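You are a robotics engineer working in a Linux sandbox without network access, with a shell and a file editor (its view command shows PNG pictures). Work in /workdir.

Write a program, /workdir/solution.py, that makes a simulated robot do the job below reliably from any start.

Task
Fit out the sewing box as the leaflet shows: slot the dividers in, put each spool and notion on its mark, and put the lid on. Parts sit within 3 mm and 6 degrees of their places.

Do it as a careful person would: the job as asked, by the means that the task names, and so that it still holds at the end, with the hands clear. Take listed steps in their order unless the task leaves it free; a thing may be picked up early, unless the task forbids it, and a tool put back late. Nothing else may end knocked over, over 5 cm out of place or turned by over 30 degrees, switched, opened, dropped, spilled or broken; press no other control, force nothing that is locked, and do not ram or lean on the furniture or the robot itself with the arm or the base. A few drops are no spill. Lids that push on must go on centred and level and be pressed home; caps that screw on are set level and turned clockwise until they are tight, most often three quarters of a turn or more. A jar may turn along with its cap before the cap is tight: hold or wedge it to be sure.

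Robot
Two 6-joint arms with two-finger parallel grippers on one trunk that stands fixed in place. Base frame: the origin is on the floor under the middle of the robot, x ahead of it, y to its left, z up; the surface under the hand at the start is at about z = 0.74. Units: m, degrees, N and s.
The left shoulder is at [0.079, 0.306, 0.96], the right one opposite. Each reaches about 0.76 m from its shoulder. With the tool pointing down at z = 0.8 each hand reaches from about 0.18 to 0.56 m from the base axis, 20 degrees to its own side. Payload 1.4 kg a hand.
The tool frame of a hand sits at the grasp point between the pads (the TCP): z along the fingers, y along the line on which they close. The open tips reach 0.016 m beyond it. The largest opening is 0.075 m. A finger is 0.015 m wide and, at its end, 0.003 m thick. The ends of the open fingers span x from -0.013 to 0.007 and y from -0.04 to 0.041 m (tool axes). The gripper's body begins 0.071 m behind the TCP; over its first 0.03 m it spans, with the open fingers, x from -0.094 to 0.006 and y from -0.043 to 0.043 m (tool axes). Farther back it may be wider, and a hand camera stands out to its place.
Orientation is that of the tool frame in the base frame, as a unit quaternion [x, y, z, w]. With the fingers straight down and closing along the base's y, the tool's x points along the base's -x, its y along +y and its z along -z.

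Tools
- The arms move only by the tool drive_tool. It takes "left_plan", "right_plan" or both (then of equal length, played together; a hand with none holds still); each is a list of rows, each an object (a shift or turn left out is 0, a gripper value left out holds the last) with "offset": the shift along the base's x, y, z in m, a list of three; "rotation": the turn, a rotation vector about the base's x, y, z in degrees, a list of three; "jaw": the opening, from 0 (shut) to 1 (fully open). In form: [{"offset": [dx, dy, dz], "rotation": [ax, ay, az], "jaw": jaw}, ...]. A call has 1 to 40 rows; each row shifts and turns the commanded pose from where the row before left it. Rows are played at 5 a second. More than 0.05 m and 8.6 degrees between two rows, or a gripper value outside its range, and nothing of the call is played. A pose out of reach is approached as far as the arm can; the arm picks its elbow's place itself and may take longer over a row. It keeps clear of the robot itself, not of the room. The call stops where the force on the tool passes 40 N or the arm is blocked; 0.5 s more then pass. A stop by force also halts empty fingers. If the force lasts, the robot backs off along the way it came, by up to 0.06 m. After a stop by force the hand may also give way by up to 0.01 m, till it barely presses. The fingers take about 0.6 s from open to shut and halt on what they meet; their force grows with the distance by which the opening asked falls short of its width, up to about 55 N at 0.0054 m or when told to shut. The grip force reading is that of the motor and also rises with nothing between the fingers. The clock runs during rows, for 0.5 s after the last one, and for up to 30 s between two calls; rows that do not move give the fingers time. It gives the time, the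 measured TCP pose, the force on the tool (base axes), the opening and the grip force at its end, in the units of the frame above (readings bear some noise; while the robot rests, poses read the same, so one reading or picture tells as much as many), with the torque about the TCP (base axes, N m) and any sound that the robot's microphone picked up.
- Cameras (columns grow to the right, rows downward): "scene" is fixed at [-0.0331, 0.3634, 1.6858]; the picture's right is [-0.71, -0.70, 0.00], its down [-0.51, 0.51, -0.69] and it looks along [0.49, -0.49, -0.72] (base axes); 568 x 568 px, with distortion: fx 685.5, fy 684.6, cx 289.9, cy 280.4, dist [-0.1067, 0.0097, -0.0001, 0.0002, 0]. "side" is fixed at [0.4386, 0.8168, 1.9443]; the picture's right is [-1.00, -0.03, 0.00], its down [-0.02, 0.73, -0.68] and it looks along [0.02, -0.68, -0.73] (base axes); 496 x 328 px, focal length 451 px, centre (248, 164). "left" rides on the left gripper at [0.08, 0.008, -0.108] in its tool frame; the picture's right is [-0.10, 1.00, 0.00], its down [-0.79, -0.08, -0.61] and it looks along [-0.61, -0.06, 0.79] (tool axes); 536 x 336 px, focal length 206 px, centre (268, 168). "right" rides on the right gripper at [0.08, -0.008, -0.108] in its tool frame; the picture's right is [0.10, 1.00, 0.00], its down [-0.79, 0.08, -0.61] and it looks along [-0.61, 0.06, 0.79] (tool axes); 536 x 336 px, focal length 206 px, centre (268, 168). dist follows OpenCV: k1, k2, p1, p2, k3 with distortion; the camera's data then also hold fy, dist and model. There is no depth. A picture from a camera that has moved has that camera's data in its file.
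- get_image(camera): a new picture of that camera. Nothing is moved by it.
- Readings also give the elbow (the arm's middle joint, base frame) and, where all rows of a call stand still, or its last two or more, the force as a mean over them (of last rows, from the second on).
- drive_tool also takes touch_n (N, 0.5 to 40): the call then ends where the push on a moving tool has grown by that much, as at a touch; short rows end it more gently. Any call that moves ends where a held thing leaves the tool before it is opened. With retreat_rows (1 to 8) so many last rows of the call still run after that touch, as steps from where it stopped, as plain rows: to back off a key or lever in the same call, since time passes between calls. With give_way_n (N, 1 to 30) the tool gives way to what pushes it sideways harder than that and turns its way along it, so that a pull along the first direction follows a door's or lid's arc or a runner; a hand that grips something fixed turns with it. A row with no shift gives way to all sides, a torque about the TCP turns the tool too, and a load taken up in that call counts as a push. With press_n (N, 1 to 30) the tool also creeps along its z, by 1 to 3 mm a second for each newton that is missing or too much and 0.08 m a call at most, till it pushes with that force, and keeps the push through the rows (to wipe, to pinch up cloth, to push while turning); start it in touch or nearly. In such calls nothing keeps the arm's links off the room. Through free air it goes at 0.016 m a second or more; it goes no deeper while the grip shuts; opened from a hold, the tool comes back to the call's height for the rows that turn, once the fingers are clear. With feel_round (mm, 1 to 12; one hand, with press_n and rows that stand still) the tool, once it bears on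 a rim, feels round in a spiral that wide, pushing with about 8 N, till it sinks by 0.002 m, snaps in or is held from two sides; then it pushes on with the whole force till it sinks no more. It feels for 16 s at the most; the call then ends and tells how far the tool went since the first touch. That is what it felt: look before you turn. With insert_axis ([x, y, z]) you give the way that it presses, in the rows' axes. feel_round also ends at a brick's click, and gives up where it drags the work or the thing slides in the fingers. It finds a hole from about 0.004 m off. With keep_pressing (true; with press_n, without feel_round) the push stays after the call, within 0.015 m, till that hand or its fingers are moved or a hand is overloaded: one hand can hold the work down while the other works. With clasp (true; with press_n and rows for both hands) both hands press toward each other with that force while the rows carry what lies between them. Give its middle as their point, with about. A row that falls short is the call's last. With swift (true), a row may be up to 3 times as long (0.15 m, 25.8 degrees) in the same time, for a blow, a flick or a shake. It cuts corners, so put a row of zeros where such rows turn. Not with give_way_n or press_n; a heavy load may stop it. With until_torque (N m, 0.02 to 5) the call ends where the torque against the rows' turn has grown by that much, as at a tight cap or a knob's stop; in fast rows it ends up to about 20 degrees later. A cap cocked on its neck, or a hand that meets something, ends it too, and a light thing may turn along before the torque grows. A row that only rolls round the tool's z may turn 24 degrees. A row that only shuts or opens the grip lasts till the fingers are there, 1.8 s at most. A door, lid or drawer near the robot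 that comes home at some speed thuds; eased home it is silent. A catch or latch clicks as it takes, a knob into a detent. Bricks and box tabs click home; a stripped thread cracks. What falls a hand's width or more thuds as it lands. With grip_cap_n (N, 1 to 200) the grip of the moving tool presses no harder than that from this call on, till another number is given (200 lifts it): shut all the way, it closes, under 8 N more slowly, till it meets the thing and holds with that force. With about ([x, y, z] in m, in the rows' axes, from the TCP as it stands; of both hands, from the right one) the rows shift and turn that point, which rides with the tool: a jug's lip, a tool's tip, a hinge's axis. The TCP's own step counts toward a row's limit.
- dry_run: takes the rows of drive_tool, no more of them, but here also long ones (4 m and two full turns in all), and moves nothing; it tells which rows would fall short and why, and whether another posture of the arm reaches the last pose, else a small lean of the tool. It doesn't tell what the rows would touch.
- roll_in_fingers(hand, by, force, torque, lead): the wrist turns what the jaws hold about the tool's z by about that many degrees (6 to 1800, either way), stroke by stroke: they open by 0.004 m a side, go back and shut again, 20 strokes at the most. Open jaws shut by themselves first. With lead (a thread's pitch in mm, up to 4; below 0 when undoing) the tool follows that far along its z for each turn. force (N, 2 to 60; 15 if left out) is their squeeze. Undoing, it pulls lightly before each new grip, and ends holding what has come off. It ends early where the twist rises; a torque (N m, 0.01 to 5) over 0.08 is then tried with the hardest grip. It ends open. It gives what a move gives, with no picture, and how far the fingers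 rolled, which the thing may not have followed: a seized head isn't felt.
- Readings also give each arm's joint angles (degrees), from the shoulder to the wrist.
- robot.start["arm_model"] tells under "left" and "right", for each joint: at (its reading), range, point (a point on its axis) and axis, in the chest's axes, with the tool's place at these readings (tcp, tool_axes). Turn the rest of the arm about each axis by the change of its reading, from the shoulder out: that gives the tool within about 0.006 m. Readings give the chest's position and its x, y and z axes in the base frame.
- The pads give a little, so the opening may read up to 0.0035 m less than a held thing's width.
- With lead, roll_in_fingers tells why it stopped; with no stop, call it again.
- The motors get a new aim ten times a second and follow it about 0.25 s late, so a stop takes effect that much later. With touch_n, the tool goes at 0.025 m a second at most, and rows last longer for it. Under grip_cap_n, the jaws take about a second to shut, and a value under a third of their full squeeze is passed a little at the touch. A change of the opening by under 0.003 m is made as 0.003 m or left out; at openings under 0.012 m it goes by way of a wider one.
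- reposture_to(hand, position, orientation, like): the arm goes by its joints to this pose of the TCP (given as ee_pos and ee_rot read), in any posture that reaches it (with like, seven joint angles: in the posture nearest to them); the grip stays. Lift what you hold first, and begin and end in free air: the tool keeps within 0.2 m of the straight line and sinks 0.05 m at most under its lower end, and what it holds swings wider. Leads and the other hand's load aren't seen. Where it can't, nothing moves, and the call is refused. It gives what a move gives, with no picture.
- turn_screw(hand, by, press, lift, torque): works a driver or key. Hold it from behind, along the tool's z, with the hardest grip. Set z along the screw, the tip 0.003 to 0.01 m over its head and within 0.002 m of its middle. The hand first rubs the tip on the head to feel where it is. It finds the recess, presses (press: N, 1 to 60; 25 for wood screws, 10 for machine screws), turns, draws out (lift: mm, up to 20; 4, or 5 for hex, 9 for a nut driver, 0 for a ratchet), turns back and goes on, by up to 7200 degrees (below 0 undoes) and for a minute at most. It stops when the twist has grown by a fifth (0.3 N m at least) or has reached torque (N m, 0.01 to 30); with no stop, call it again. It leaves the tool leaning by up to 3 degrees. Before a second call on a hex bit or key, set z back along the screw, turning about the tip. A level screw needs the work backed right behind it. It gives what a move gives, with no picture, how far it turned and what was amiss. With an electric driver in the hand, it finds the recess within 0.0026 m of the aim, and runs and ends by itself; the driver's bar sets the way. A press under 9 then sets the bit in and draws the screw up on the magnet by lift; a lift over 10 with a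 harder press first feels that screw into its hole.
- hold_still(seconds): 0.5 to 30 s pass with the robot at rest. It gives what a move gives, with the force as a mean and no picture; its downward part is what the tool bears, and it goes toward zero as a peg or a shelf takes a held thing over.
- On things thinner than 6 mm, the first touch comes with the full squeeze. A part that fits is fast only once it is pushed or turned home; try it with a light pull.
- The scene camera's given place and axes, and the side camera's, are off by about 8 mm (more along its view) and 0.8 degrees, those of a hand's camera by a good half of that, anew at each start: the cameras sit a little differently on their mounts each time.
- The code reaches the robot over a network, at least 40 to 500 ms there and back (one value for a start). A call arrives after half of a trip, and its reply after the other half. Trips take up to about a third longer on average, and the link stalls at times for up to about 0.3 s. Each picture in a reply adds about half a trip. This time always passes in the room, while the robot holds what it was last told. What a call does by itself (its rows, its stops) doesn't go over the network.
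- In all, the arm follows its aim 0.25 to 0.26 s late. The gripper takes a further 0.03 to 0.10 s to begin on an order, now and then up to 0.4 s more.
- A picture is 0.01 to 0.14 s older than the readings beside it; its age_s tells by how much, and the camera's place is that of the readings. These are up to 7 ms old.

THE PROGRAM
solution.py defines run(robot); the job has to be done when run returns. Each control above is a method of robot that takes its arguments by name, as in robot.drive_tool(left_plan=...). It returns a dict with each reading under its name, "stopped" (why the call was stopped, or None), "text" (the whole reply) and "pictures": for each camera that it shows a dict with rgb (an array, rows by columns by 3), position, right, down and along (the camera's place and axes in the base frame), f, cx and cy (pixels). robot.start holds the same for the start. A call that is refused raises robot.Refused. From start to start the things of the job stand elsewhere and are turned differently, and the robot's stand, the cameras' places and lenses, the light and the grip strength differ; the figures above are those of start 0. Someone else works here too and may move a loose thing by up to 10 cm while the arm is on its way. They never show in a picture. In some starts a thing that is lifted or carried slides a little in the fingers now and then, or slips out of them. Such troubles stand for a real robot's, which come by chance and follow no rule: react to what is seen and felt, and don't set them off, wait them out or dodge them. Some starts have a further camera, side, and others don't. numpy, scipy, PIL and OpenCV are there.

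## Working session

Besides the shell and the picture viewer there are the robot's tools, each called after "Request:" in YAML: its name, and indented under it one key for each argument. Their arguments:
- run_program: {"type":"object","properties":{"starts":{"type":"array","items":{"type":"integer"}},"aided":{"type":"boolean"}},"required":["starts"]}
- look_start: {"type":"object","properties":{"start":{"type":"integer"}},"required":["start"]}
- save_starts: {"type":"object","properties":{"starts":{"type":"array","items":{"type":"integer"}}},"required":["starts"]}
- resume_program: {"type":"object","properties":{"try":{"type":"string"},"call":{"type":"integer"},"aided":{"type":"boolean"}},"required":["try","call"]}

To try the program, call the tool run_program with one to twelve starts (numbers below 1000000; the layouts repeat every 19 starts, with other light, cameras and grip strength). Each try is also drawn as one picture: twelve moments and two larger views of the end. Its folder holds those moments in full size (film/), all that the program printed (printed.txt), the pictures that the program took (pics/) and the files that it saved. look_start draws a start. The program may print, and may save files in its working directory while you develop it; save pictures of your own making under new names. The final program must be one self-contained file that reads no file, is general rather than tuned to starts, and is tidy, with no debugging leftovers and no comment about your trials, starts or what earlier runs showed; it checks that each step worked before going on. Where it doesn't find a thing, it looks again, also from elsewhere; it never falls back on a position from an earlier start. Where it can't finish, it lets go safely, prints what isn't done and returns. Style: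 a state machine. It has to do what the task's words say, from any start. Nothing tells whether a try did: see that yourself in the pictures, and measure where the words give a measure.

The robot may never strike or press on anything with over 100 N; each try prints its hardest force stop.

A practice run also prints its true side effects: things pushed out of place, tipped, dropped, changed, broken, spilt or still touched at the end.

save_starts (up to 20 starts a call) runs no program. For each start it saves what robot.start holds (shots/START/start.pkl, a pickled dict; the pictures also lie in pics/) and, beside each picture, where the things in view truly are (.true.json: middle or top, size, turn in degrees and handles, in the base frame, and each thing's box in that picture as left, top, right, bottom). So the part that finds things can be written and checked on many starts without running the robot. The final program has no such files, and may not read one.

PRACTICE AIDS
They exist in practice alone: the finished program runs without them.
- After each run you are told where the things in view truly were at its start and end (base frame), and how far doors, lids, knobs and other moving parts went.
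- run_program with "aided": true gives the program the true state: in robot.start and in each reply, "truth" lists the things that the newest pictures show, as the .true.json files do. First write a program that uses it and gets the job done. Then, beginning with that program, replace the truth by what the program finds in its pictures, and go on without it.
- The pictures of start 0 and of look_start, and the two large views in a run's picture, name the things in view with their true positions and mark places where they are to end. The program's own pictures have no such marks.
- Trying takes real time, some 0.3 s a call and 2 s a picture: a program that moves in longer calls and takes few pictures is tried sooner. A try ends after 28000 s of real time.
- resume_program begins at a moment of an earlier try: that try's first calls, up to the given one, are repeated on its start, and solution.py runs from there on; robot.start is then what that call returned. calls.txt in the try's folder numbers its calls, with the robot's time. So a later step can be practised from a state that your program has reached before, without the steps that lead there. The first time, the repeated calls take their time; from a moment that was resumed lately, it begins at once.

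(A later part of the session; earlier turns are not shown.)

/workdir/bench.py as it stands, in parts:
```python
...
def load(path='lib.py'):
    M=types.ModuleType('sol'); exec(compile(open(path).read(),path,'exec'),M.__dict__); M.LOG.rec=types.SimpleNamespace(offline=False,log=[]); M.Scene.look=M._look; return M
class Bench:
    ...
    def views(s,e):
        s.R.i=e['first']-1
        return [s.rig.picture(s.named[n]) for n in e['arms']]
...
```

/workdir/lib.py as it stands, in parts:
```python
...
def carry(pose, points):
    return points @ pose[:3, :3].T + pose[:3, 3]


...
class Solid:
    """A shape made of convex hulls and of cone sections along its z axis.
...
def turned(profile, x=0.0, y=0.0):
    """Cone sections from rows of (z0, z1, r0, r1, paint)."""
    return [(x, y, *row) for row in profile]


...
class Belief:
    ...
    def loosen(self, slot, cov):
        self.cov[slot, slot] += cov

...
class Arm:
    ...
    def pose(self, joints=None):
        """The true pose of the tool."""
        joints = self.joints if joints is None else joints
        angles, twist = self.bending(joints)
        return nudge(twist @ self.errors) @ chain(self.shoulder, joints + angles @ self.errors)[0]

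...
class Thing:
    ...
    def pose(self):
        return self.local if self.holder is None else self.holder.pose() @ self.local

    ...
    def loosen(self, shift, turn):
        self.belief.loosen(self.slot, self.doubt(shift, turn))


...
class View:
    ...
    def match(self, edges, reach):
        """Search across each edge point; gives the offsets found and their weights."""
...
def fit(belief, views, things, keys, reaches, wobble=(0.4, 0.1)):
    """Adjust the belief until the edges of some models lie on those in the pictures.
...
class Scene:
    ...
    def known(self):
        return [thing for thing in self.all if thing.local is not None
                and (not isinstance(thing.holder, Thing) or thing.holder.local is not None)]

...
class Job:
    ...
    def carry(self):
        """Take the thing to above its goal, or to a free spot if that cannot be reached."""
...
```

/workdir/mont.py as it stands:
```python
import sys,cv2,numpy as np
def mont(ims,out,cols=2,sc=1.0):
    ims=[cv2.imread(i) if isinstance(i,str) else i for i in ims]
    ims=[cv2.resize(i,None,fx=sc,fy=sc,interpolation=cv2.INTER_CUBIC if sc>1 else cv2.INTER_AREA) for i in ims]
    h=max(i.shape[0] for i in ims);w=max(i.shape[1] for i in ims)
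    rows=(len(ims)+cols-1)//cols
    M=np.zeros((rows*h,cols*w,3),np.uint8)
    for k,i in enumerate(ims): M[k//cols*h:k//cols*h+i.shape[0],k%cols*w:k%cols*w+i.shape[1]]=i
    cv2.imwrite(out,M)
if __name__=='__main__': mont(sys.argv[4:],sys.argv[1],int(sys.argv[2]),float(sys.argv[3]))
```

```bash
cd /workdir; cat src/s1a_paint.py src/s1_solid.py src/s4_vision.py
```

```text
# ------------------------------------------------------------------ paints

# A tone is log brightness, log red/green and log blue/green.  Each paint has
# its tone facing up, its tone facing sideways, and the deviations of both.
PALETTE = {
    'table': ((4.95, 0.09, -0.22), (4.40, 0.09, -0.25), (0.28, 0.04, 0.05)),
    'board': ((4.46, -0.33, -0.16), (4.00, -0.30, -0.20), (0.28, 0.05, 0.05)),
    'black': ((4.10, -0.02, -0.02), (3.80, -0.01, -0.04), (0.45, 0.07, 0.08)),
    'walnut': ((4.33, 0.20, -0.27), (3.88, 0.19, -0.32), (0.28, 0.08, 0.08)),
    'liner': ((5.15, -0.01, -0.05), (4.70, 0.00, -0.10), (0.25, 0.04, 0.04)),
    'beech': ((4.93, 0.10, -0.23), (4.35, 0.08, -0.26), (0.28, 0.06, 0.06)),
    'patch': ((4.81, -0.16, -0.02), (4.40, -0.16, -0.06), (0.35, 0.30, 0.10)),
    'hole': ((3.81, 0.17, -0.35), (3.60, 0.17, -0.35), (0.40, 0.08, 0.12)),
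    'teal': ((4.65, -0.58, -0.03), (4.31, -0.46, -0.12), (0.27, 0.10, 0.06)),
    'blue': ((4.30, -0.30, 0.50), (4.03, -0.17, 0.31), (0.25, 0.11, 0.12)),
    'pink': ((4.88, 0.37, 0.15), (4.46, 0.33, 0.06), (0.27, 0.07, 0.07)),
    'yellow': ((4.68, 0.15, -0.92), (4.27, 0.20, -0.86), (0.25, 0.06, 0.15)),
    'purple': ((4.60, 0.22, 0.50), (4.04, 0.21, 0.36), (0.30, 0.10, 0.15)),
    'white': ((5.15, 0.00, -0.04), (4.75, 0.00, -0.13), (0.25, 0.06, 0.07)),
    'brass': ((4.37, 0.20, -0.92), (3.80, 0.03, -1.05), (0.35, 0.18, 0.20)),
    'red': ((4.29, 1.14, 0.08), (3.82, 1.15, 0.00), (0.25, 0.20, 0.10)),
    'green': ((4.51, -0.44, -0.48), (3.94, -0.43, -0.55), (0.28, 0.14, 0.11)),
    'steel': ((4.80, -0.03, -0.02), (4.50, 0.02, -0.18), (0.35, 0.14, 0.08)),
    'tape': ((4.60, 0.13, -1.06), (4.23, 0.13, -1.11), (0.22, 0.06, 0.14)),
}
PAINTS = list(PALETTE)
TONE_UP, TONE_SIDE, TONE_SPREAD = np.array(list(PALETTE.values())).transpose(1, 0, 2)
LOG_TO_TONE = np.array([[1 / 3, 1, 0], [1 / 3, -1, -1], [1 / 3, 0, 1]])
TONE_TO_LOG = np.linalg.inv(LOG_TO_TONE)


def tone(rgb):
    return np.log(rgb + 10.0) @ LOG_TO_TONE


def shade(paint, normal):
    """The tone to expect of a painted surface."""
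    return TONE_SIDE[paint] + (TONE_UP - TONE_SIDE)[paint] * np.maximum(normal[..., 2:], -0.3)


def oddness(tones, expected, paint):
    """Squared distance of tones from the expected ones, in deviations."""
    return (((tones - expected) / TONE_SPREAD[paint]) ** 2).sum(-1)


def likelihood(tones, expected, paint):
    """Log likelihood of tones, with a floor for what no model explains."""
    usual = -3.5 * np.log1p(oddness(tones, expected, paint) / 5) - np.log(TONE_SPREAD[paint]).sum(-1)
    return np.maximum(usual, 0.5)


# ------------------------------------------------------------------ solids

class Solid:
    """A shape made of convex hulls and of cone sections along its z axis.

    A hull is (corners, paint); a cone is (x, y, z0, z1, r0, r1, paint).
    """

    def __init__(self, hulls=(), cones=(), step=4.0):
        self.step = step
        self.paints = np.array([PAINTS.index(part[-1]) for part in [*hulls, *cones]])
        self.cones = np.array([cone[:6] for cone in cones], float).reshape(-1, 6)
        faces, lines = [], []
        for corners, _ in hulls:
            planes, edges = self._faces_and_edges(np.array(corners, float))
            faces.append(planes)
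            lines += [self._line(a, b, step) for a, b in edges]
        most = max(map(len, faces), default=1)
        padded = [planes[np.arange(most) % len(planes)] for planes in faces]
        self.planes = np.array(padded).reshape(-1, most, 4).transpose(1, 0, 2)
        for x, y, z0, z1, r0, r1 in self.cones:
            for z, r in ((z0, r0), (z1, r1)):
                a = np.linspace(0, 2 * np.pi, max(8, int(9 * r / step + 0.37)), endpoint=False)
                lines.append(np.c_[x + r * np.cos(a), y + r * np.sin(a), z + 0 * a,
                                   -np.sin(a), np.cos(a), 0 * a])
        self.edges = np.vstack(lines)
        self.points = self.edges[:, :3]
        self.low, self.high = self.points.min(0), self.points.max(0)
        self.middle = (self.low + self.high) / 2
        self.radius = np.linalg.norm(self.points - self.middle, axis=1).max() + 3

    @staticmethod
    def _faces_and_edges(corners):
        planes = []
        for plane in ConvexHull(corners).equations:
            if all(plane[:3] @ other[:3] < 1 - 1e-6 for other in planes):
                planes.append(plane)
        planes = np.array(planes)
        on = abs(corners @ planes[:, :3].T + planes[:, 3]) < 1e-3
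        pairs = itertools.combinations(range(len(corners)), 2)
        return planes, [(corners[i], corners[j]) for i, j in pairs if (on[i] & on[j]).sum() > 1]

    @staticmethod
    def _line(a, b, step):
        count = int(np.linalg.norm(b - a) / step + 0.6137)
        shares = (np.arange(count) + 0.5) / max(count, 1)
        return np.c_[a + np.outer(shares, b - a), np.tile(unit(b - a), (count, 1))]

    def outline(self, eye):
        """Points and directions of all edges, with the cones' contours from there."""
        lines = [self.edges]
        for x, y, z0, z1, r0, r1 in self.cones[self.cones[:, 3] - self.cones[:, 2] > 1]:
            radius = r0 + (r1 - r0) * (eye[2] - z0) / (z1 - z0)
            half = np.arccos(np.clip(radius / (np.hypot(eye[0] - x, eye[1] - y) + 1e-9), -1, 1))
            for a in np.arctan2(eye[1] - y, eye[0] - x) + np.array([-half, half]):
                out = np.array([np.cos(a), np.sin(a), 0])
                lines.append(self._line(r0 * out + (x, y, z0), r1 * out + (x, y, z1),
                                        self.step / 1.5))
        lines = np.vstack(lines)
        return lines[:, :3], lines[:, 3:]

    def cast(self, eye, rays):
        """Depth, paint and normal where each ray first meets the shape."""
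        count = self.planes.shape[1]
        x, y, z0, z1, r0, r1 = self.cones.T[:, :, None]
        dx, dy, dz = rays.T
        with np.errstate(all='ignore'):
            facing = self.planes[..., :3].astype(np.float32) @ rays.T.astype(np.float32)
            gap = (self.planes[..., :3] @ eye + self.planes[..., 3]).astype(np.float32)
            cross = -gap[..., None] / facing
            enter = np.where(facing < 0, cross, -np.inf)
            first = enter.max(0)
            through = (first > 0) & (first <= np.where(facing < 0, np.inf, cross).min(0))
            slope = (r1 - r0) / (z1 - z0)
            ox, oy, radius = eye[0] - x, eye[1] - y, r0 + slope * (eye[2] - z0)
            a = dx * dx + dy * dy - (slope * dz) ** 2
            b = ox * dx + oy * dy - radius * slope * dz
            side = (-b - np.sqrt(b * b - a * (ox * ox + oy * oy - radius * radius))) / a
            height = eye[2] + side * dz
            side = np.where((side > 0) & (height >= z0) & (height <= z1), side, np.inf)
            cap = (np.where(dz < 0, z1, z0) - eye[2]) / dz
            inside = (ox + cap * dx) ** 2 + (oy + cap * dy) ** 2 <= np.where(dz < 0, r1, r0) ** 2
            cap = np.where((cap > 0) & inside, cap, np.inf)
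        depths = np.vstack([np.where(through, first, np.inf), np.minimum(side, cap)])
        part, depth = depths.argmin(0), depths.min(0)
        normal = np.zeros_like(rays)
        k = np.flatnonzero(np.isfinite(depth) & (part < count))
        normal[k] = self.planes[enter[:, part[k], k].argmax(0), part[k], :3]
        k = np.flatnonzero(np.isfinite(depth) & (part >= count))
        j = part[k] - count
        outward = unit(eye[:2] + rays[k, :2] * depth[k, None] - self.cones[j, :2])
        normal[k] = np.where((cap[j, k] <= side[j, k])[:, None], -np.sign(dz[k, None]) * UP,
                             unit(np.c_[outward, -slope[j]]))
        return depth, self.paints[part], normal

    def distance(self, points):
        """A lower bound of each point's distance from the shape; negative inside."""
        hulls = (self.planes[..., :3] @ points.T + self.planes[..., 3:]).max(0)
        x, y, z0, z1, r0, r1 = self.cones.T[:, :, None]
        px, py, pz = points.T
        radius = r0 + (r1 - r0) * np.clip((pz - z0) / (z1 - z0), 0, 1)
        cones = np.maximum(np.hypot(px - x, py - y) - radius, np.maximum(z0 - pz, pz - z1))
        return np.vstack([hulls, cones]).min(0)


def gap_between(a, pose_a, b, pose_b, most=25.0):
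    """Clearance between two placed solids, counted up to `most`."""
    if np.linalg.norm(carry(pose_a, a.middle) - carry(pose_b, b.middle)) > a.radius + b.radius + most:
        return most
    relative = inverse(pose_a) @ pose_b
    for solid, points in ((a, carry(relative, b.points)), (b, carry(inverse(relative), a.points))):
        points = points[((points > solid.low - most) & (points < solid.high + most)).all(1)]
        if len(points):
            most = min(most, max(solid.distance(points).min(), 0.0))
    return most


def block(xs, ys, zs, paint):
    return list(itertools.product(xs, ys, zs)), paint


def turned(profile, x=0.0, y=0.0):
    """Cone sections from rows of (z0, z1, r0, r1, paint)."""
    return [(x, y, *row) for row in profile]


# ------------------------------------------------------------------ seeing

# How much darker or lighter than expected one side of an edge may be, and the trust in that.
SHADOWS = {0: 1.0, -0.35: 0.8, 0.35: 0.8, -0.7: 0.6, 0.7: 0.6}


class View:
    """One picture from a hand camera, with the arms' readings beside it."""

    def __init__(self, picture, arm, arms):
        self.arm = arm
        self.postures = {a: (a.joints, a.width) for a in arms}
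        self.rgb = picture['rgb'].astype(np.float32)
        self.linear = (self.rgb / 255) ** 2.2
        self.focal = picture['f']
        self.centre = np.array([picture['cx'], picture['cy']]) - 0.5
        self.size = np.array(self.rgb.shape[1::-1])
        self.wobble = np.zeros(6)
        self.cast = None
        self.stage([])

    def stage(self, things):
        """Place the camera, the hands and the things as they are now believed to be."""
        self.tools = {arm: arm.pose(joints) for arm, (joints, _) in self.postures.items()}
        self.pose = self.tools[self.arm] @ self.arm.mount @ nudge(self.wobble)
        self.placed = {thing: (thing.solid, self.pose_of(thing)) for thing in things}
        self.backdrop = None
        for arm, (_, width) in self.postures.items():
            parts = arm.gripper(self.tools[arm], width)
            for k, part in enumerate(parts[:-1] if arm is self.arm else parts):
                self.placed[arm, k] = part

    def pose_of(self, thing):
        if thing is None or thing in self.tools:
            return self.tools.get(thing, np.eye(4))
        return self.pose_of(thing.holder) @ thing.local

    def project(self, points):
        local = carry(inverse(self.pose), points)
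        return local[:, :2] / np.maximum(local[:, 2:], 1.0) * self.focal + self.centre

    def within(self, pixels, margin=3):
        return ((pixels > margin) & (pixels < self.size - 1 - margin)).all(1)

    def rays(self, pixels):
        return unit(np.c_[(pixels - self.centre) / self.focal, np.ones(len(pixels))]) \
            @ self.pose[:3, :3].T

    def on_level(self, pixels, height):
        rays, eye = self.rays(pixels), self.pose[:3, 3]
        return eye + rays * (height - eye[2]) / np.minimum(rays[:, 2:], -1e-3)

    def trace(self, rays, placed=None):
        """Depth, paint and normal of what the models put along each ray."""
        eye = self.pose[:3, 3]
        depth = np.minimum((TABLE - eye[2]) / np.minimum(rays[:, 2], -1e-6), 3000.0)
        paint = np.zeros(len(rays), int)
        normal = np.tile(UP, (len(rays), 1))
        for solid, pose in self.placed.values() if placed is None else placed:
            middle = carry(pose, solid.middle) - eye
            k = np.flatnonzero(middle @ middle - np.maximum(rays @ middle, 0) ** 2
                               < solid.radius ** 2)
            if len(k):
                d, p, n = solid.cast(carry(inverse(pose), eye), rays[k] @ pose[:3, :3])
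                nearer = d < depth[k]
                k = k[nearer]
                depth[k], paint[k], normal[k] = d[nearer], p[nearer], n[nearer] @ pose[:3, :3].T
        return depth, paint, normal

    def grid(self, step):
        return np.mgrid[step // 2:self.size[0]:step, step // 2:self.size[1]:step].reshape(2, -1).T

    def balance(self):
        """Estimate the picture's exposure and colour cast from the large surfaces."""
        pixels = self.grid(12)
        rays = self.rays(pixels)
        depth, paint, normal = self.trace(rays)
        x, y, _ = (self.pose[:3, 3] + rays * depth[:, None]).T
        known = np.isin(paint, [PAINTS.index(p) for p in ('table', 'board', 'liner', 'patch')])
        known &= (normal[:, 2] > 0.9) & (x > 190) & (x < 700) & (y > -650) & (y < 380)
        casts = (tone(self.rgb[pixels[:, 1], pixels[:, 0]]) - TONE_UP[paint])[known]
        casts = casts[np.hypot(casts[:, 1], casts[:, 2]) < 0.35]
        self.cast = np.median(casts, 0) if len(casts) > 15 else np.zeros(3)

    def gain(self, points, expected, paint, margin):
        """How much better than the staged models surfaces at these points explain the picture.

        Gives the log likelihood ratios, and which points are in view and no
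        more than `margin` behind what is staged.
        """
        if self.backdrop is None:
            pixels = self.grid(2)
            depth, behind, normal = self.trace(self.rays(pixels))
            tones = tone(cv2.blur(self.rgb, (3, 3))[pixels[:, 1], pixels[:, 0]]) - self.cast
            self.backdrop = depth, tones, likelihood(tones, shade(behind, normal), behind)
        depth, tones, known = self.backdrop
        pixels = self.project(points.reshape(-1, 3))
        seen = self.within(pixels, 0).reshape(points.shape[:-1])
        index = np.where(seen, (((pixels / 2).astype(int)) @ (self.size[1] // 2, 1)).reshape(seen.shape), 0)
        seen &= np.linalg.norm(points - self.pose[:3, 3], axis=-1) < depth[index] + margin
        return seen * (likelihood(tones[index], expected, paint) - known[index]), seen

    def template(self, solid, pose, count):
        """Evenly spread points on what would show of a solid, with their tones and paints."""
        eye, middle = self.pose[:3, 3], carry(pose, solid.middle)
        plane = np.linalg.svd([middle - eye])[2][1:]
        grid = np.mgrid[-count:count + 1, -count:count + 1].reshape(2, -1).T
        rays = unit(middle - eye + grid @ plane * 1.1 * solid.radius / count)
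        depth, paint, normal = solid.cast(carry(inverse(pose), eye), rays @ pose[:3, :3])
        k = np.isfinite(depth)
        return eye + rays[k] * depth[k, None], shade(paint[k], normal[k] @ pose[:3, :3].T), paint[k]

    def edges(self, key):
        """Those points on a placed solid's edges that should show as clean steps."""
        solid, pose = self.placed[key]
        eye = self.pose[:3, 3]
        local, along = solid.outline(carry(inverse(pose), eye))
        points = carry(pose, local)
        pixels = self.project(points)
        k = np.flatnonzero(self.within(pixels) & ((points - eye) @ self.pose[:3, 2] > 15))
        far = np.linalg.norm(points[k] - eye, axis=1)
        k = k[self.trace((points[k] - eye) / far[:, None])[0] > far - 1.2]
        tangent = (self.project(points[k] + 0.1 * along[k] @ pose[:3, :3].T) - pixels[k]) * 10
        across = unit(tangent)[:, ::-1] * (-1, 1)
        beside = pixels[k] + np.array([-1.8, -0.3, 0.3, 1.8])[:, None, None] * across
        depth, paint, normal = self.trace(self.rays(beside.reshape(-1, 2)))
        tones = shade(paint, normal).reshape(4, -1, 3)
        logs = tones @ TONE_TO_LOG
        steps = np.linalg.norm(np.diff(logs, axis=0), axis=2)
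        clean = (steps[1] > 0.18) & (np.maximum(steps[0], steps[2]) < 0.45 * steps[1])
        depth, paint = depth.reshape(4, -1)[1:3], paint.reshape(4, -1)[1:3]
        clean &= (paint[0] != paint[1]) | (normal.reshape(4, -1, 3)[1:3].prod(0).sum(1) < 0.6)
        own = depth < np.linalg.norm(points[k] - eye, axis=1) + 6
        own &= (paint != 0) | (paint[::-1] == 0)
        share = np.minimum(np.linalg.norm(tangent, axis=1) * solid.step / 4, 1)
        share *= np.where((paint[0] == paint[1]) & own.all(0), 0.4, 1)
        found = dict(index=k, local=local[k], pixel=pixels[k], across=across, paint=paint.T,
                     tone=tones[1:3].transpose(1, 0, 2), own=own.T, contrast=logs[2] - logs[1],
                     share=share)
        return {name: value[clean] for name, value in found.items()}

    def match(self, edges, reach):
        """Search across each edge point; gives the offsets found and their weights."""
        pitch = max(0.5, reach / 12)
        half = int(round(max(1.0, reach / 5) / pitch))
        count = int(reach / pitch) + half + 1
        offsets = np.arange(-count, count + 1) * pitch
        across = edges['across']
        profile = 0
        for aside in np.array([-1, 0, 1]) * max(0.8, pitch):
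            at = (edges['pixel'] + aside * across[:, ::-1] * (1, -1))[:, None] \
                + offsets[:, None] * across[:, None]
            profile = profile + cv2.remap(self.linear, at.astype(np.float32), None,
                                          cv2.INTER_CUBIC, borderMode=cv2.BORDER_REPLICATE) / 3
        total = np.cumsum(np.pad(np.maximum(profile, 1e-4), ((0, 0), (1, 0), (0, 0))), axis=1)
        means = (total[:, half:] - total[:, :-half]) / half
        before, after = means[:, :-half], means[:, half:]
        offsets = (offsets[half - 1:-half] + offsets[half:len(offsets) - half + 1]) / 2
        wanted = np.linalg.norm(edges['contrast'], axis=1)[:, None]
        tones = [tone(255 * side ** (1 / 2.2)) for side in (before, after)]
        change = (tones[1] - tones[0]) @ TONE_TO_LOG
        contrast = np.max([trust * (change * unit(edges['contrast'] + shadow)[:, None]).sum(2)
                           for shadow, trust in SHADOWS.items()], 0)
        slope = np.linalg.norm((after - before) / (means.mean(1, keepdims=True) + 0.01), axis=2)
        odd = sum(edges['own'][:, s, None]
                  * oddness(tones[s] - self.cast, edges['tone'][:, s, None], edges['paint'][:, s, None])
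                  for s in (0, 1)) / np.maximum(edges['own'].sum(1), 1)[:, None]
        likely = 1 / (1 + (odd / (20 if reach > 10 else 50)) ** 2)
        score = np.minimum(contrast, 0.4 * wanted) * likely * np.exp(-0.5 * (offsets / reach) ** 2)
        peak = (slope[:, 1:-1] >= slope[:, :-2]) & (slope[:, 1:-1] > slope[:, 2:])
        score = np.where(peak, score[:, 1:-1], 0)
        row, best = np.arange(len(score)), score.argmax(1)
        a, b, c = (slope[row, best + k] for k in range(3))
        offset = offsets[best + 1] + pitch / 2 * (a - c) / np.minimum(a - 2 * b + c, -1e-9)
        weight = np.clip((contrast * likely)[row, best + 1] / 0.25, 0, 1) * (score[row, best] > 0.03)
        return np.where(weight > 0, offset, 0), weight


def fit(belief, views, things, keys, reaches, wobble=(0.4, 0.1)):
    """Adjust the belief until the edges of some models lie on those in the pictures.

    `keys` are things, or (arm, number) for fingers; the search across the
    edges narrows through `reaches` (pixels).  Gives per key how many edge
    points should be in view and which share of them is found in place.
    """
    size = len(belief.cov)
    prior = block_diag(np.linalg.inv(belief.cov), *[np.linalg.inv(spread(*wobble))] * len(views))
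    total = np.r_[np.zeros(size), np.concatenate([view.wobble for view in views])]
    for reach in reaches:
        matches = []
        for view in views:
            view.stage(things)
            if view.cast is None or reach > 10:
                view.balance()
            matches.append({})
            for key in keys:
                edges = view.edges(key)
                if len(edges['index']):
                    offset, edges['weight'] = view.match(edges, reach)
                    edges['found'] = edges['pixel'] + offset[:, None] * edges['across']
                    matches[-1][key] = edges
        for _ in range(3):
            info, pull = prior.copy(), prior @ total
            for number, (view, matched) in enumerate(zip(views, matches)):
                view.stage(things)
                moves = {arm: np.pad(arm.tool_twists(joints), ((0, 0), (0, 6 * len(views))))
                         for arm, (joints, _) in view.postures.items()}
                camera = moves[view.arm].copy()
                camera[:, view.arm.mount_slot] = twists(view.pose)
                camera[:, size + 6 * number:size + 6 * number + 6] = twists(view.pose)
                for key, edges in matched.items():
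                    pose = view.placed[key][1]
                    move, link = -camera, key[0] if isinstance(key, tuple) else key
                    while isinstance(link, Thing):
                        move[:, link.slot] = twists(view.pose_of(link))
                        link = link.holder
                    move += moves.get(link, 0)
                    points = carry(pose, edges['local'])
                    seen, across = carry(inverse(view.pose), points), edges['across']
                    edges['miss'] = ((view.project(points) - edges['found']) * across).sum(1)
                    slope = np.c_[across, -(across * seen[:, :2]).sum(1) / seen[:, 2]]
                    slope = (slope * view.focal / seen[:, 2:]) @ view.pose[:3, :3].T
                    slope = np.c_[slope, np.cross(points, slope)]
                    weight = edges['weight'] * edges['share'] / (0.3 + 0.25 * reach) ** 2 \
                        / (1 + (edges['miss'] / (0.3 + 0.3 * reach)) ** 2) ** 2
                    info += move.T @ (slope.T * weight @ slope) @ move
                    pull += move.T @ (slope.T @ (weight * edges['miss']))
            step = -np.linalg.solve(info, pull)
            total += step
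            belief.correct(step)
            for view, shake in zip(views, total[size:].reshape(-1, 6)):
                view.wobble = shake.copy()
    cov = np.linalg.inv(info)[:size, :size]
    belief.cov = (cov + cov.T) / 2
    quality = {}
    for key in keys:
        sets = [matched[key] for matched in matches if key in matched]
        count = sum(edges['share'].sum() for edges in sets)
        good = sum(edges['share'] @ ((edges['weight'] > 0) & (abs(edges['miss']) < 0.8))
                   for edges in sets)
        quality[key] = (count, good / max(count, 1e-9))
    for view, matched in zip(views, matches):
        view.stage(things)
        view.matched = matched
    return quality
```

```bash
cd /workdir; ls; ls runs; cat sub.py build.sh brief.py calls.py; ls runs/017_start12
```

```text
ak.py
b_gain.py
b_hand.py
b_match.py
b_rest.py
b_show.py
b_view.py
b_view2.py
b_view3.py
bench.py
bench_make.py
brief.py
build.sh
bundle.py
calls.py
dev.py
dims.py
ds.py
ex_lib.py
f_all.py
f_body.py
f_dims.py
f_ff.py
f_fing.py
f_fric.py
f_fric2.py
f_fric3.py
f_fric4.py
f_fric5.py
f_intr.py
f_intr2.py
f_k1.py
f_k2.py
f_k3.py
f_k4.py
f_kin.py
f_pal.py
f_pal2.py
f_small.py
geo.py
lib.py
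mont.py
old
pics
rerun.py
rp.py
runs
shots
show.py
solution.py
src
start0
sub.py
t1.py
t_cal.py
t_find.py
t_floor.py
t_leaf.py
t_leaf2.py
t_leaf3.py
t_leaf4.py
t_plan.py
t_q.py
t_self.py
t_trunk.py
t_zoom.py
tools.py
v
vis0.py
x_box.py
x_dith.py
x_survey.py
002_start17
003_start2
004_start2
005_start2
005_start9
006_start7
008_start2
009_start0
009_start10
009_start13
009_start16
009_start18
009_start3
009_start6
010_start0
011_start3
012_start0
013_start0
014_start2
015_start0
015_start1
015_start2
015_start5
016_start16
016_start17
016_start3
016_start4
017_start12
017_start13
017_start14
017_start15
017_start18
017_start9
def sub(f,a,b):
    f='/workdir/src/'+f if not f.startswith('/') else f
    s=open(f).read(); assert s.count(a)==1,(f,a,s.count(a)); open(f,'w').write(s.replace(a,b))
def span(f,a,z,b):
    f='/workdir/src/'+f; s=open(f).read(); i=s.index(a); j=s.index(z,i) if z else len(s); open(f,'w').write(s[:i]+b+s[j:])
#!/bin/bash
# build.sh [extra python line]  -> lib.py and solution.py (with the dev wrapper)
cd /workdir
cat src/s0_geom.py src/s1a_paint.py src/s1_solid.py src/s[2-8]_*.py dev.py > lib.py
cp lib.py solution.py; [ -n "$1" ] && echo "$1" >> solution.py; true
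import sys,re
# one line per move; clean moves are only counted
for run in sys.argv[1:]:
    print('==',run); cur=''; clean=0
    short=dict(APPROACH='A',GRASP='G',CARRY='C',SET_DOWN='S',LINE_UP='u',INSERT='I',EASE_IN='E',LOWER='L',RELEASE='R',CHECK='k',PRESS='P',DROPPED='DROP',SEARCH='SEARCH',REVIEW='REVIEW',FINISH='FINISH',SURVEY='V')
    rows=[]
    for l in open(f'runs/{run}/log.txt'):
        m=re.match(r'\[(\d+) t=(\d+)\] (\w+) ?(.*)',l)
        if m:
            if m[3]=='CHOOSE':
                rows.append(cur); cur=f'{m[1]:>4} '
            elif m[3]=='APPROACH': cur+=m[4]+': A'
            else: cur+=short.get(m[3],'('+m[3]+')')
        elif l.startswith('   !!'):
            if 'stops so far' not in l[:25] and 'touch' not in l: cur+=' !!'+l[5:90].strip()+' '
        elif l.startswith('     follow'): cur+='f'
        elif l.startswith('     relocate'): cur+='<'+l[14:].strip()+'>'
        elif l.startswith('   misfit'): cur+=' '+re.sub(r' +',' ',l[l.index('['):l.index('deg')].strip()) if 'REVIEW' not in cur else ''
        elif l.startswith('   pressed'): cur+=re.sub(r' +',' ',l[10:60].strip())
        elif 'Error' in l: cur+=l.strip()
    rows.append(cur); name=lambda r:r[5:].split(':')[0]; out=[]
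    for k,r in enumerate(rows):
        m=re.fullmatch(r' *\d+ [a-z ]+: AGf?C(SRk|uIE?Lf?Rk( \[[^\]]*\] [\d.]+)?)',r)
        if m and (m[1]=='SRk' or k+1==len(rows) or name(rows[k+1])!=name(r)): out.append(name(r).replace('short ','')[:5].strip()+('~' if m[1]=='SRk' else '')+'E'*('IE' in r))
        else: out.append('\n'+r.strip()+'\n')
    print(re.sub(r'\n\s*\n','\n',' '.join(out)).strip())
import sys,pickle,numpy as np
from scipy.spatial.transform import Rotation as Ro
L=pickle.load(open(f'runs/{sys.argv[1]}/rec.pkl','rb')); np.set_printoptions(precision=1,suppress=True)
for i in range(int(sys.argv[2]),min(int(sys.argv[3]),len(L))):
    n,k,r=L[i]
    if n=='get_image': print(i,'pic',k['camera']); continue
    out=[]
    for a in('left','right'):
        if a+'_plan' in k or '-b' in sys.argv:
            T=Ro.from_quat(r[a+'_ee_rot']).as_matrix()
            out.append(f"{a[0]} {len(k.get(a+'_plan',[]))} {1000*np.array(r[a+'_ee_pos'])} h{np.degrees(np.arctan2(-T[0,1],T[1,1])):.0f} t{np.degrees(np.arcsin(np.clip(-T[2,0],-1,1))):.0f} w{1000*r[a+'_grip_width']:.1f} F{np.array(r[a+'_force'])}")
    print(i,'t%.0f'%r['t'],*out,{x:y for x,y in k.items() if 'plan' not in x} or '',r['stopped'] or '')
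calls.txt
draw.pkl
film
film.png
log.txt
pics
printed.txt
rec.pkl
solution.py
```

View /workdir/start0/pics/000_scene.png

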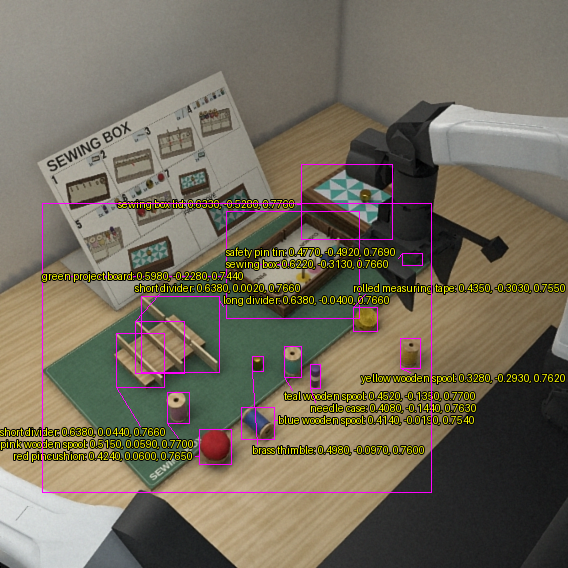

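```bash
cd /workdir; cat show.py bench_make.py b_show.py bench.py; for r in 017_start14 017_start18 017_start12; do echo == $r; awk '/APPROACH measuring tape/{p=1} /REVIEW/{p=0} p' runs/$r/log.txt | grep -E "LOWER|seen|misfit|RELEASE" | tail -22 | cut -c1-120; done
```

```text
"""show.py RUN OUT COLS SCALE [crop x0,y0,x1,y1 | -] idx... (idx: first picture at or after call; prefix n = no dots)"""
import sys,pickle,cv2,numpy as np,rp
from mont import mont
run,out,cols,sc,crop=sys.argv[1:6]; sc=float(sc); f=rp.folder(run)
A=pickle.load(open(f+'/rec.pkl','rb')); D=pickle.load(open(f+'/draw.pkl','rb')); ims=[]
for a in sys.argv[6:]:
    i=int(a.lstrip('n'))
    while A[i][0]!='get_image': i+=1
    cam=A[i][1]['camera']; rgb=rp.unpack(A[i][2])['pictures'][cam]['rgb']
    im=cv2.resize((255*(rgb[...,::-1]/255)**.75).astype(np.uint8),None,fx=sc,fy=sc,interpolation=cv2.INTER_CUBIC)
    if D.get(i) is not None and a[0]!='n':
        for x,y,c in D[i]: cv2.circle(im,(int((x+.5)*sc*16-8),int((y+.5)*sc*16-8)),13,[(255,0,255),(0,255,0),(0,0,255)][int(c)],-1,cv2.LINE_AA,4)
    if crop!='-':
        c=[int(int(v)*sc) for v in crop.split(',')]; im=im[c[1]:c[3],c[0]:c[2]].copy()
    cv2.putText(im,f'{i} {cam}',(4,14),0,.5,(0,0,255)); ims.append(im)
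mont(ims,out,int(cols))
"""bench_make.py RUN: replay with the run's own program and save the belief before and after each look"""
import sys,pickle,io,contextlib,numpy as np,rp,time
from rerun import rerun
run=sys.argv[1]; out=[]
def dump(s):
    b=s.belief
    return dict(cov=b.cov.astype(np.float64).copy(),arms=[dict(errors=a.errors.copy(),mount=a.mount.copy(),joints=a.joints.copy(),width=a.width,held=a.held and a.held.name,force=a.force) for a in s.rig.arms],
      things={t.name:(None if t.local is None else t.local.copy(),t.holder and t.holder.name) for t in s.all})
def hook(M):
    l0=M.Scene.look
    def look(s,arms,focus=()):
        e=dict(before=dump(s),focus=[t.name for t in focus],first=s.rig.robot.i+1,arms=[a.name for a in arms],state=[l for l in M.LOG.lines if l.startswith('[')][-1]); 
        V=l0(s,arms,focus); e['after']=dump(s); e['wobble']=[v.wobble for v in V]; out.append(e); return V
    M.Scene.look=look
t=time.time()
with contextlib.redirect_stdout(io.StringIO()):
    try: rerun(run,rp.folder(run)+'/solution.py',hook)
    except Exception as e: pass
pickle.dump(out,open(f'v/bench_{run}.pkl','wb')); print(run,len(out),out[-1]['state'],'%.0fs'%(time.time()-t))
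"""b_show.py LIB RUN OUT COLS SIZE name:idx ... refit and draw around a thing"""
import sys,bench,numpy as np,cv2
from mont import mont
def draw(M,v,t,size,dots=True):
    px=v.project(M.carry(t.pose(),t.solid.points)); px=np.clip(px,0,v.size); c=(px.min(0)+px.max(0))/2; r=min(max(np.ptp(px,axis=0).max()/2+15,40),168); c=np.clip(c,r,v.size-r); sc=size/(2*r)
    A=np.array([[sc,0,-(c[0]-r)*sc],[0,sc,-(c[1]-r)*sc]])
    im=cv2.warpAffine((255*(v.rgb[...,::-1]/255)**.75).astype(np.uint8),A,(size,size),flags=cv2.INTER_CUBIC)
    for key,e in v.matched.items():
        if key not in v.placed or not dots: continue
        for i,p in enumerate(v.project(M.carry(v.placed[key][1],e['local']))):
            col=(255,0,255) if e['weight'][i]==0 else (0,255,0) if abs(e['miss'][i])<.8 else (0,0,255)
            cv2.circle(im,tuple(((A@np.r_[p,1])*16).astype(int)),22 if key is t else 10,col,-1,cv2.LINE_AA,4)
    return im
if __name__=='__main__':
    M=bench.load(sys.argv[1]); B=bench.Bench(M,sys.argv[2]); ims=[]
    for a in sys.argv[6:]:
        e=B.at(int(a)); arms,focus=B.set(e); V=B.views(e); k=B.scene.known(); q=M.fit(B.scene.belief,V,k,k+B.scene.fingers,(8,5,3,2))
        for v in V:
            im=draw(M,v,focus[0],int(sys.argv[5])); cv2.putText(im,'%d %.0f %.2f'%(e['first'],*q[focus[0]]),(4,14),0,.5,(0,0,255)); ims.append(im)
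    mont(ims,sys.argv[3],int(sys.argv[4]))
import pickle,rp,numpy as np,copy,types
def load(path='lib.py'):
    M=types.ModuleType('sol'); exec(compile(open(path).read(),path,'exec'),M.__dict__); M.LOG.rec=types.SimpleNamespace(offline=False,log=[]); M.Scene.look=M._look; return M
class Bench:
    def __init__(s,M,run):
        s.M=M; s.run=run; s.R=rp.Replay(run); s.E=pickle.load(open(f'/workdir/v/bench_{run}.pkl','rb')); s.job=M.Job(s.R); s.scene=s.job.scene; s.rig=s.job.rig
        s.named={t.name:t for t in s.scene.all+s.rig.arms}; s.scene.rack.solid=M.RACK
    def set(s,e,when='before'):
        d=e[when]; s.scene.belief.cov=d['cov'].copy()
        for a,x in zip(s.rig.arms,d['arms']):
            a.errors,a.mount,a.joints,a.width,a.held,a.force=x['errors'],x['mount'],x['joints'],x['width'],s.named.get(x['held']),x['force']
        for n,(l,h) in d['things'].items(): s.named[n].local,s.named[n].holder=l,s.named.get(h)
        s.R.i=e['first']-1
        return [s.named[n] for n in e['arms']],[s.named[n] for n in e['focus']]
    def views(s,e):
        s.R.i=e['first']-1
        return [s.rig.picture(s.named[n]) for n in e['arms']]
    def at(s,i): return [e for e in s.E if e['first']<=i][-1]
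== 017_start14
   seen [ 0.2 -0.5 16.9  0.2 -0.5 16.9] [ 0.8 -0.4 -0.4]
[558 t=1274] LOWER pincushion
   seen [-0.5  0.   2.6 -0.5  0.   2.6] [-0.7 -0.3  2.2]
[562 t=1281] RELEASE pincushion
   misfit pincushion [0.2 0.2 2.2] 4.9 deg -53.5
   seen [ 2.  -2.5 50.3  2.  -2.5 50.3] [ 0.  -0.7 -0.2]
   seen [-0.1 -1.3 33.2 -0.1 -1.3 33.2] [ 0.   0.1 -0.5]
   seen [ 0.9  0.1 18.3  0.9  0.1 18.3] [-0.3 -0.5 -0.3]
[664 t=1554] LOWER pincushion
   seen [ 1.3 -0.8  3.1  1.3 -0.8  3.1] [-0.1 -0.2  3.9]
   seen [-0.  -1.   1.5 -0.  -1.   1.5] [ 0.3 -0.2  6.8]
[672 t=1568] RELEASE pincushion
   misfit pincushion [0.6 0.  2.5] 7.1 deg -82.9
   seen [-0.5 -0.9 52.8 -0.5 -0.9 52.8] [-0.2  0.   1.3]
   seen [ 0.7 -0.6 32.5  0.7 -0.6 32.5] [-1.   0.  -0.6]
   seen [ 0.7 -0.  17.1  0.7 -0.  17.1] [ 0.3  0.4 -0.3]
[694 t=1617] LOWER pincushion
   seen [0.1 0.7 3.8 0.1 0.7 3.8] [-0.9  0.4  4.5]
   seen [-2.2  1.2  1.  -2.2  1.2  1. ] [-0.6 -0.4  7.8]
   seen [-1.   0.5  0.7 -1.   0.5  0.7] [0.1 0.4 8.1]
[709 t=1644] RELEASE pincushion
   misfit pincushion [ 0.7 -0.3  0.4] 0.7 deg -81.2
== 017_start18
   seen [-1.9 -0.6 52.  -1.9 -0.6 52. ] [ 0.6  1.6 -0.2]
   seen [ 0.4  1.9 34.   0.4  1.9 34. ] [-1.  -1.5  0. ]
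   seen [-0.5  0.  15.1 -0.5  0.  15.1] [ 1.4  0.7 -0.5]
[456 t=897] LOWER measuring tape
   seen [-0.5  2.   2.2 -0.5  2.   2.2] [-1.4 -1.6  2.6]
   seen [-0.4  1.   2.6 -0.4  1.   2.6] [-0.2 -1.2  4.3]
[469 t=917] RELEASE measuring tape
   misfit measuring tape [-1.3  1.   0. ] 0.6 deg 61.4
   seen [ 0.4  0.4 54.7  0.4  0.4 54.7] [-0.6 -0.1 -0.2]
   seen [-0.8 -1.8 33.4 -0.8 -1.8 33.4] [0.1 0.7 1. ]
   seen [ 0.2 -0.4 16.9  0.2 -0.4 16.9] [0.  0.  0.2]
[495 t=968] LOWER pincushion
   seen [ 0.6 -0.   2.6  0.6 -0.   2.6] [-0.3  0.4  2.9]
[499 t=974] RELEASE pincushion
   misfit pincushion [ 0.1  1.4 -0. ] 0.0 deg -87.5
== 017_start12
[557 t=1205] LOWER pincushion
   seen [-0.9  0.2  3.6 -0.9  0.2  3.6] [-0.4 -0.3  1.8]
   seen [-1.4 -0.1  3.5 -1.4 -0.1  3.5] [ 0.5 -0.1  1.4]
   seen [-1.6 -0.7  3.8 -1.6 -0.7  3.8] [-0.8  1.6  4.3]
   seen [-2.2 -1.1  3.8 -2.2 -1.1  3.8] [-1.2  1.8  8.4]
   seen [ 0.4 -1.7 31.9  0.4 -1.7 31.9] [-0.6 -0.7  0.2]
   seen [-1.2 -0.2 17.5 -1.2 -0.2 17.5] [-0.3  0.7 -0.6]
[580 t=1248] LOWER pincushion
   seen [ 0.5 -0.3  4.3  0.5 -0.3  4.3] [ 0.8 -0.1  2.6]
   seen [ 0.8 -0.1  3.2  0.8 -0.1  3.2] [-0.5 -0.1  3.6]
   seen [ 0.5 -0.3  3.5  0.5 -0.3  3.5] [-0.2 -0.4  5.6]
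   seen [ 0.6 -0.3  2.7  0.6 -0.3  2.7] [0.9 1.5 8.2]
[590 t=1264] RELEASE pincushion
   misfit pincushion [ 0.8 -2.6  1.1] 1.2 deg 70.8
   seen [-1.5 -1.5 58.  -1.5 -1.5 58. ] [ 0.1 -0.9 -0.1]
   seen [-0.5  0.6 34.8 -0.5  0.6 34.8] [-0.3 -0.1 -0.4]
   seen [ 0.1  0.7 18.2  0.1  0.7 18.2] [-1.5 -0.3  0.1]
[611 t=1306] LOWER pincushion
   seen [ 0.3 -1.4  2.4  0.3 -1.4  2.4] [-1.   1.2  2.3]
   seen [-0.9 -0.8  2.1 -0.9 -0.8  2.1] [1.3 0.  4.2]
[619 t=1319] RELEASE pincushion
   misfit pincushion [-0.9  0.4  0. ] 0.0 deg -80.1
```

```bash
cd /workdir; export OMP_NUM_THREADS=1 OPENBLAS_NUM_THREADS=1; python b_show.py lib.py 017_start18 v/a.png 4 330 462 498 502 440; python b_show.py lib.py 017_start12 v/b.png 4 330 562 592 620 500;  python - <<'E'
import cv2,numpy as np
a=cv2.imread('/workdir/v/a.png'); b=cv2.imread('/workdir/v/b.png'); w=min(a.shape[1],b.shape[1]); cv2.imwrite('/workdir/v/a.png',np.vstack([a[:,:w],b[:,:w]]))
E
python - <<'E'
import json,glob
for f in sorted(glob.glob('/workdir/shots/*/pics/*scene.true.json'))[:3]:
    d=json.load(open(f))
    for t in (d if isinstance(d,list) else d.get('things',d)):
        if 'tape' in str(t) or 'cushion' in str(t): print(t)
E
```

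```text
{'name': 'red pincushion', 'centre': [0.424, 0.06, 0.765], 'size': [0.047, 0.047, 0.042], 'yaw': 82.0, 'tilt': 13, 'foot_top_z': [0.738, 0.792], 'box': [199, 429, 231, 464]}
{'name': 'rolled measuring tape', 'centre': [0.435, -0.303, 0.755], 'size': [0.038, 0.038, 0.019], 'yaw': -90.0, 'tilt': 19, 'foot_top_z': [0.74, 0.77], 'box': [353, 307, 377, 331]}
{'name': 'red pincushion', 'centre': [0.372, 0.296, 0.765], 'size': [0.047, 0.047, 0.042], 'yaw': -157.0, 'tilt': 12, 'foot_top_z': [0.738, 0.792], 'box': [399, 379, 427, 407]}
{'name': 'rolled measuring tape', 'centre': [0.366, 0.033, 0.749], 'size': [0.038, 0.038, 0.019], 'yaw': 88.0, 'tilt': 0, 'foot_top_z': [0.74, 0.759], 'box': [326, 287, 344, 306]}
{'name': 'red pincushion', 'centre': [0.403, 0.205, 0.769], 'size': [0.047, 0.047, 0.042], 'yaw': -76.0, 'tilt': 0, 'foot_top_z': [0.748, 0.79], 'box': [207, 427, 238, 462]}
{'name': 'rolled measuring tape', 'centre': [0.386, -0.042, 0.755], 'size': [0.038, 0.038, 0.019], 'yaw': -131.0, 'tilt': 20, 'foot_top_z': [0.737, 0.774], 'box': [299, 318, 324, 343]}
```

View /workdir/v/a.png

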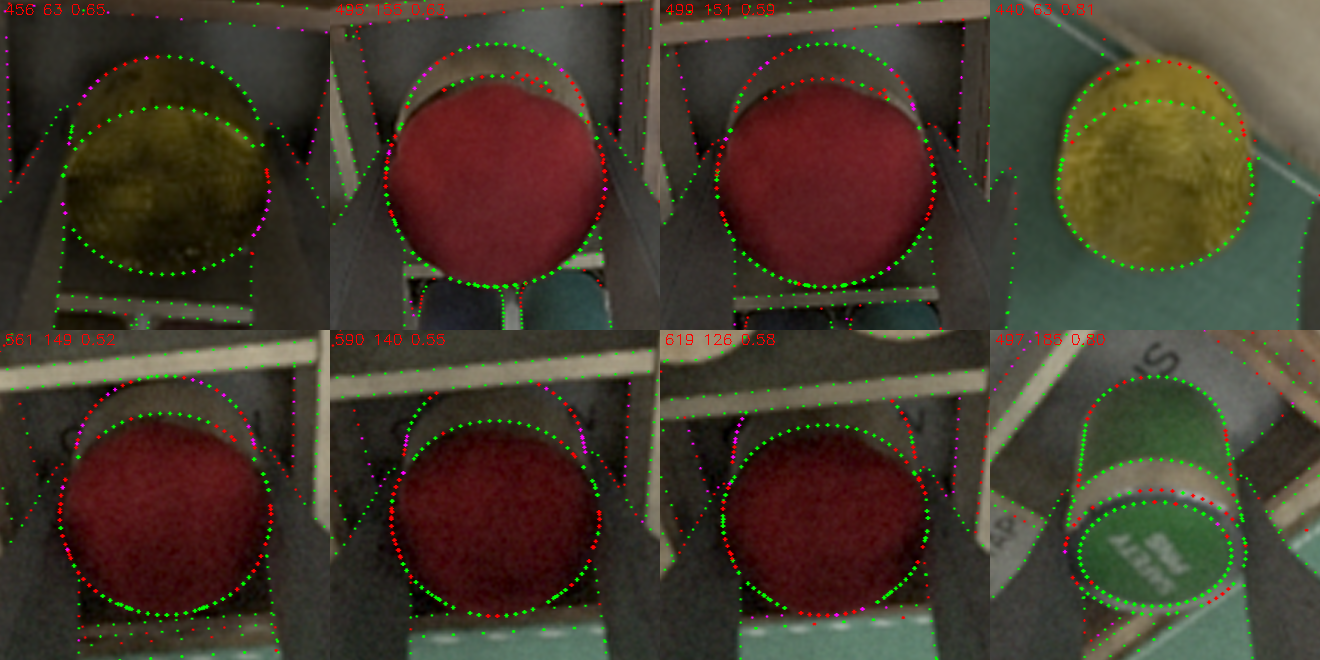

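```bash
cd /workdir; export OMP_NUM_THREADS=1 OPENBLAS_NUM_THREADS=1; cat > b_size.py <<'E'
import sys,bench,numpy as np,glob,copy
np.set_printoptions(precision=1,suppress=True,linewidth=170)
M=bench.load('lib.py')
def cush(rb,hb,s,top=42):
    return M.Solid(cones=M.turned([(0,hb,rb,rb,'beech'),(hb,24,21.3*s,23.2*s,'red'),(24,28,23.2*s,22.8*s,'red'),(28,34,22.8*s,20.7*s,'red'),(34,39,20.7*s,16.3*s,'red'),(39,top,16.3*s,4,'red')]),step=3)
V={'measuring tape':[(k,M.Solid(cones=M.turned([(0,k[1],k[0],k[0],'tape')]),step=3)) for k in ((18.7,18.4),(19,18.4),(19,19),(18.7,19),(19.2,19),(18.7,20))],
   'pincushion':[(k,cush(*k)) for k in ((22.4,17.5,1),(23,17.5,1),(23.4,17.5,1),(22.4,17.5,1.015),(23,17.5,1.015),(23,18.5,1.015),(23,16.5,1.015))]}
res={}
for f in sorted(glob.glob('v/bench_01[5-7]*.pkl')):
    run=f[8:-4]; B=bench.Bench(M,run)
    for e in B.E:
        if 'LOWER' in e['state'] and e['focus'] and e['focus'][0] in V:
            arms,focus=B.set(e); t=focus[0]
            if arms[0].force[2]<2: continue
            for k,solid in V[t.name]:
                B.set(e); t.solid=solid; t.loosen((3,0.03,3),(0.2,2,0.2)); views=B.views(e); kn=B.scene.known()
                q=M.fit(B.scene.belief,views,[x for x in kn],[t,B.scene.box,*B.scene.dividers]+B.scene.fingers,(6,4,3,2))
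                res.setdefault((t.name,k),[]).append((M.carry(t.pose(),t.solid.points)[:,2].min()*0+M.carry(t.pose(),t.solid.middle)[2]-t.solid.middle[2]-746,q[t][1]))
for k,v in res.items(): v=np.array(v); print(k,len(v),'h %.2f +- %.2f share %.3f'%(v[:,0].mean(),v[:,0].std(),v[:,1].mean()))
E
time python b_size.py
```

```text
('measuring tape', (18.7, 18.4)) 178 h 1.95 +- 0.40 share 0.801
('measuring tape', (19, 18.4)) 178 h 0.81 +- 0.33 share 0.825
('measuring tape', (19, 19)) 178 h 0.01 +- 0.29 share 0.823
('measuring tape', (18.7, 19)) 178 h 1.16 +- 0.32 share 0.802
('measuring tape', (19.2, 19)) 178 h -0.73 +- 0.31 share 0.837
('measuring tape', (18.7, 20)) 178 h -0.06 +- 0.34 share 0.802
('pincushion', (22.4, 17.5, 1)) 49 h 2.65 +- 1.14 share 0.618
('pincushion', (23, 17.5, 1)) 49 h 2.80 +- 1.28 share 0.609
('pincushion', (23.4, 17.5, 1)) 49 h 2.93 +- 1.18 share 0.598
('pincushion', (22.4, 17.5, 1.015)) 49 h 1.60 +- 1.17 share 0.624
('pincushion', (23, 17.5, 1.015)) 49 h 1.67 +- 1.20 share 0.607
('pincushion', (23, 18.5, 1.015)) 49 h 1.83 +- 1.40 share 0.606
('pincushion', (23, 16.5, 1.015)) 49 h 1.40 +- 1.05 share 0.606
real	6m29.219s
user	6m25.309s
sys	0m1.813s
```

```bash
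cd /workdir; for r in runs/01[2-7]*; do python - $r <<'E'
import sys,re,os
f=sys.argv[1]+'/log.txt'
if os.path.exists(f):
    n=0; out=[]; d=0; prev=''
    for l in open(f):
        m=re.match(r'\[(\d+) t=(\d+)\] (\w+) ?(.*)',l)
        if m:
            if m[3]=='GRASP': n+=1; d+='divider' in m[4]; t0=int(m[2])
            if m[3]=='DROPPED': out.append(f'#{n} {m[4]} in {prev} t={m[2]}')
            prev=m[3]
    print(sys.argv[1],n,'grasps',d,'div',out)
E
done; python brief.py 017_start15 | head -30
```

```text
runs/012_start0 22 grasps 4 div []
runs/014_start2 0 grasps 0 div []
runs/015_start0 25 grasps 5 div []
runs/015_start1 22 grasps 6 div ['#1 pin tin in GRASP t=83', '#17 pin tin in GRASP t=1559']
runs/015_start2 15 grasps 4 div []
runs/015_start5 11 grasps 3 div ['#2 needle case in GRASP t=127']
runs/016_start16 23 grasps 5 div ['#16 pin tin in SET_DOWN t=850']
runs/016_start17 22 grasps 5 div ['#11 blue spool in GRASP t=631']
runs/016_start3 24 grasps 5 div []
runs/016_start4 18 grasps 3 div ['#7 pink spool in GRASP t=479']
runs/017_start12 35 grasps 5 div []
runs/017_start13 17 grasps 5 div []
runs/017_start14 21 grasps 3 div []
runs/017_start15 19 grasps 4 div ['#3 box in GRASP t=163']
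runs/017_start18 16 grasps 3 div []
runs/017_start9 28 grasps 5 div []
== 017_start15
V
 yello~ 
40 box: AGCSfRkff
63 box: AG !!stopped in row 8 (right hand): the held thing left the tool; the commanded pose is n DROP
 box~ 
98 long divider: AGfCuff<measuring tape True [424.5 -93.9 753.3]>ILRk [ 0.4 -0.1 -0.1] 0.3
140 first short divider: AGCSRkff<first short divider True [469.   23.8 750.1]>
162
162 second short divider: AGCSRkff
184 second short divider: AG
195 SEARCH
226 SEARCH
246
246 yellow spool: AGCuff<first short divider True [160.9 -30.2 759. ]>fILRk [ 0.3 -0.1 -0. ] 1.2
 pink 
312 blue spool: Aff<first short divider True [692.5  49.1 749.3]>GCSff<first short divider True [180.9 257.8 754.1]>Rk
334 blue spool: AGCuILuILuILuILRk [ 1. -0.1 0.2] 0.5
427 teal spool: AfGCuILRk [-0.3 -0.3 -0. ] 0.3
 needl thimb pin t measu 
582 pincushion: AGCuILuILRk [-0.4 -3.4 0.4] 1.6
 pincu 
675 FINISH
```

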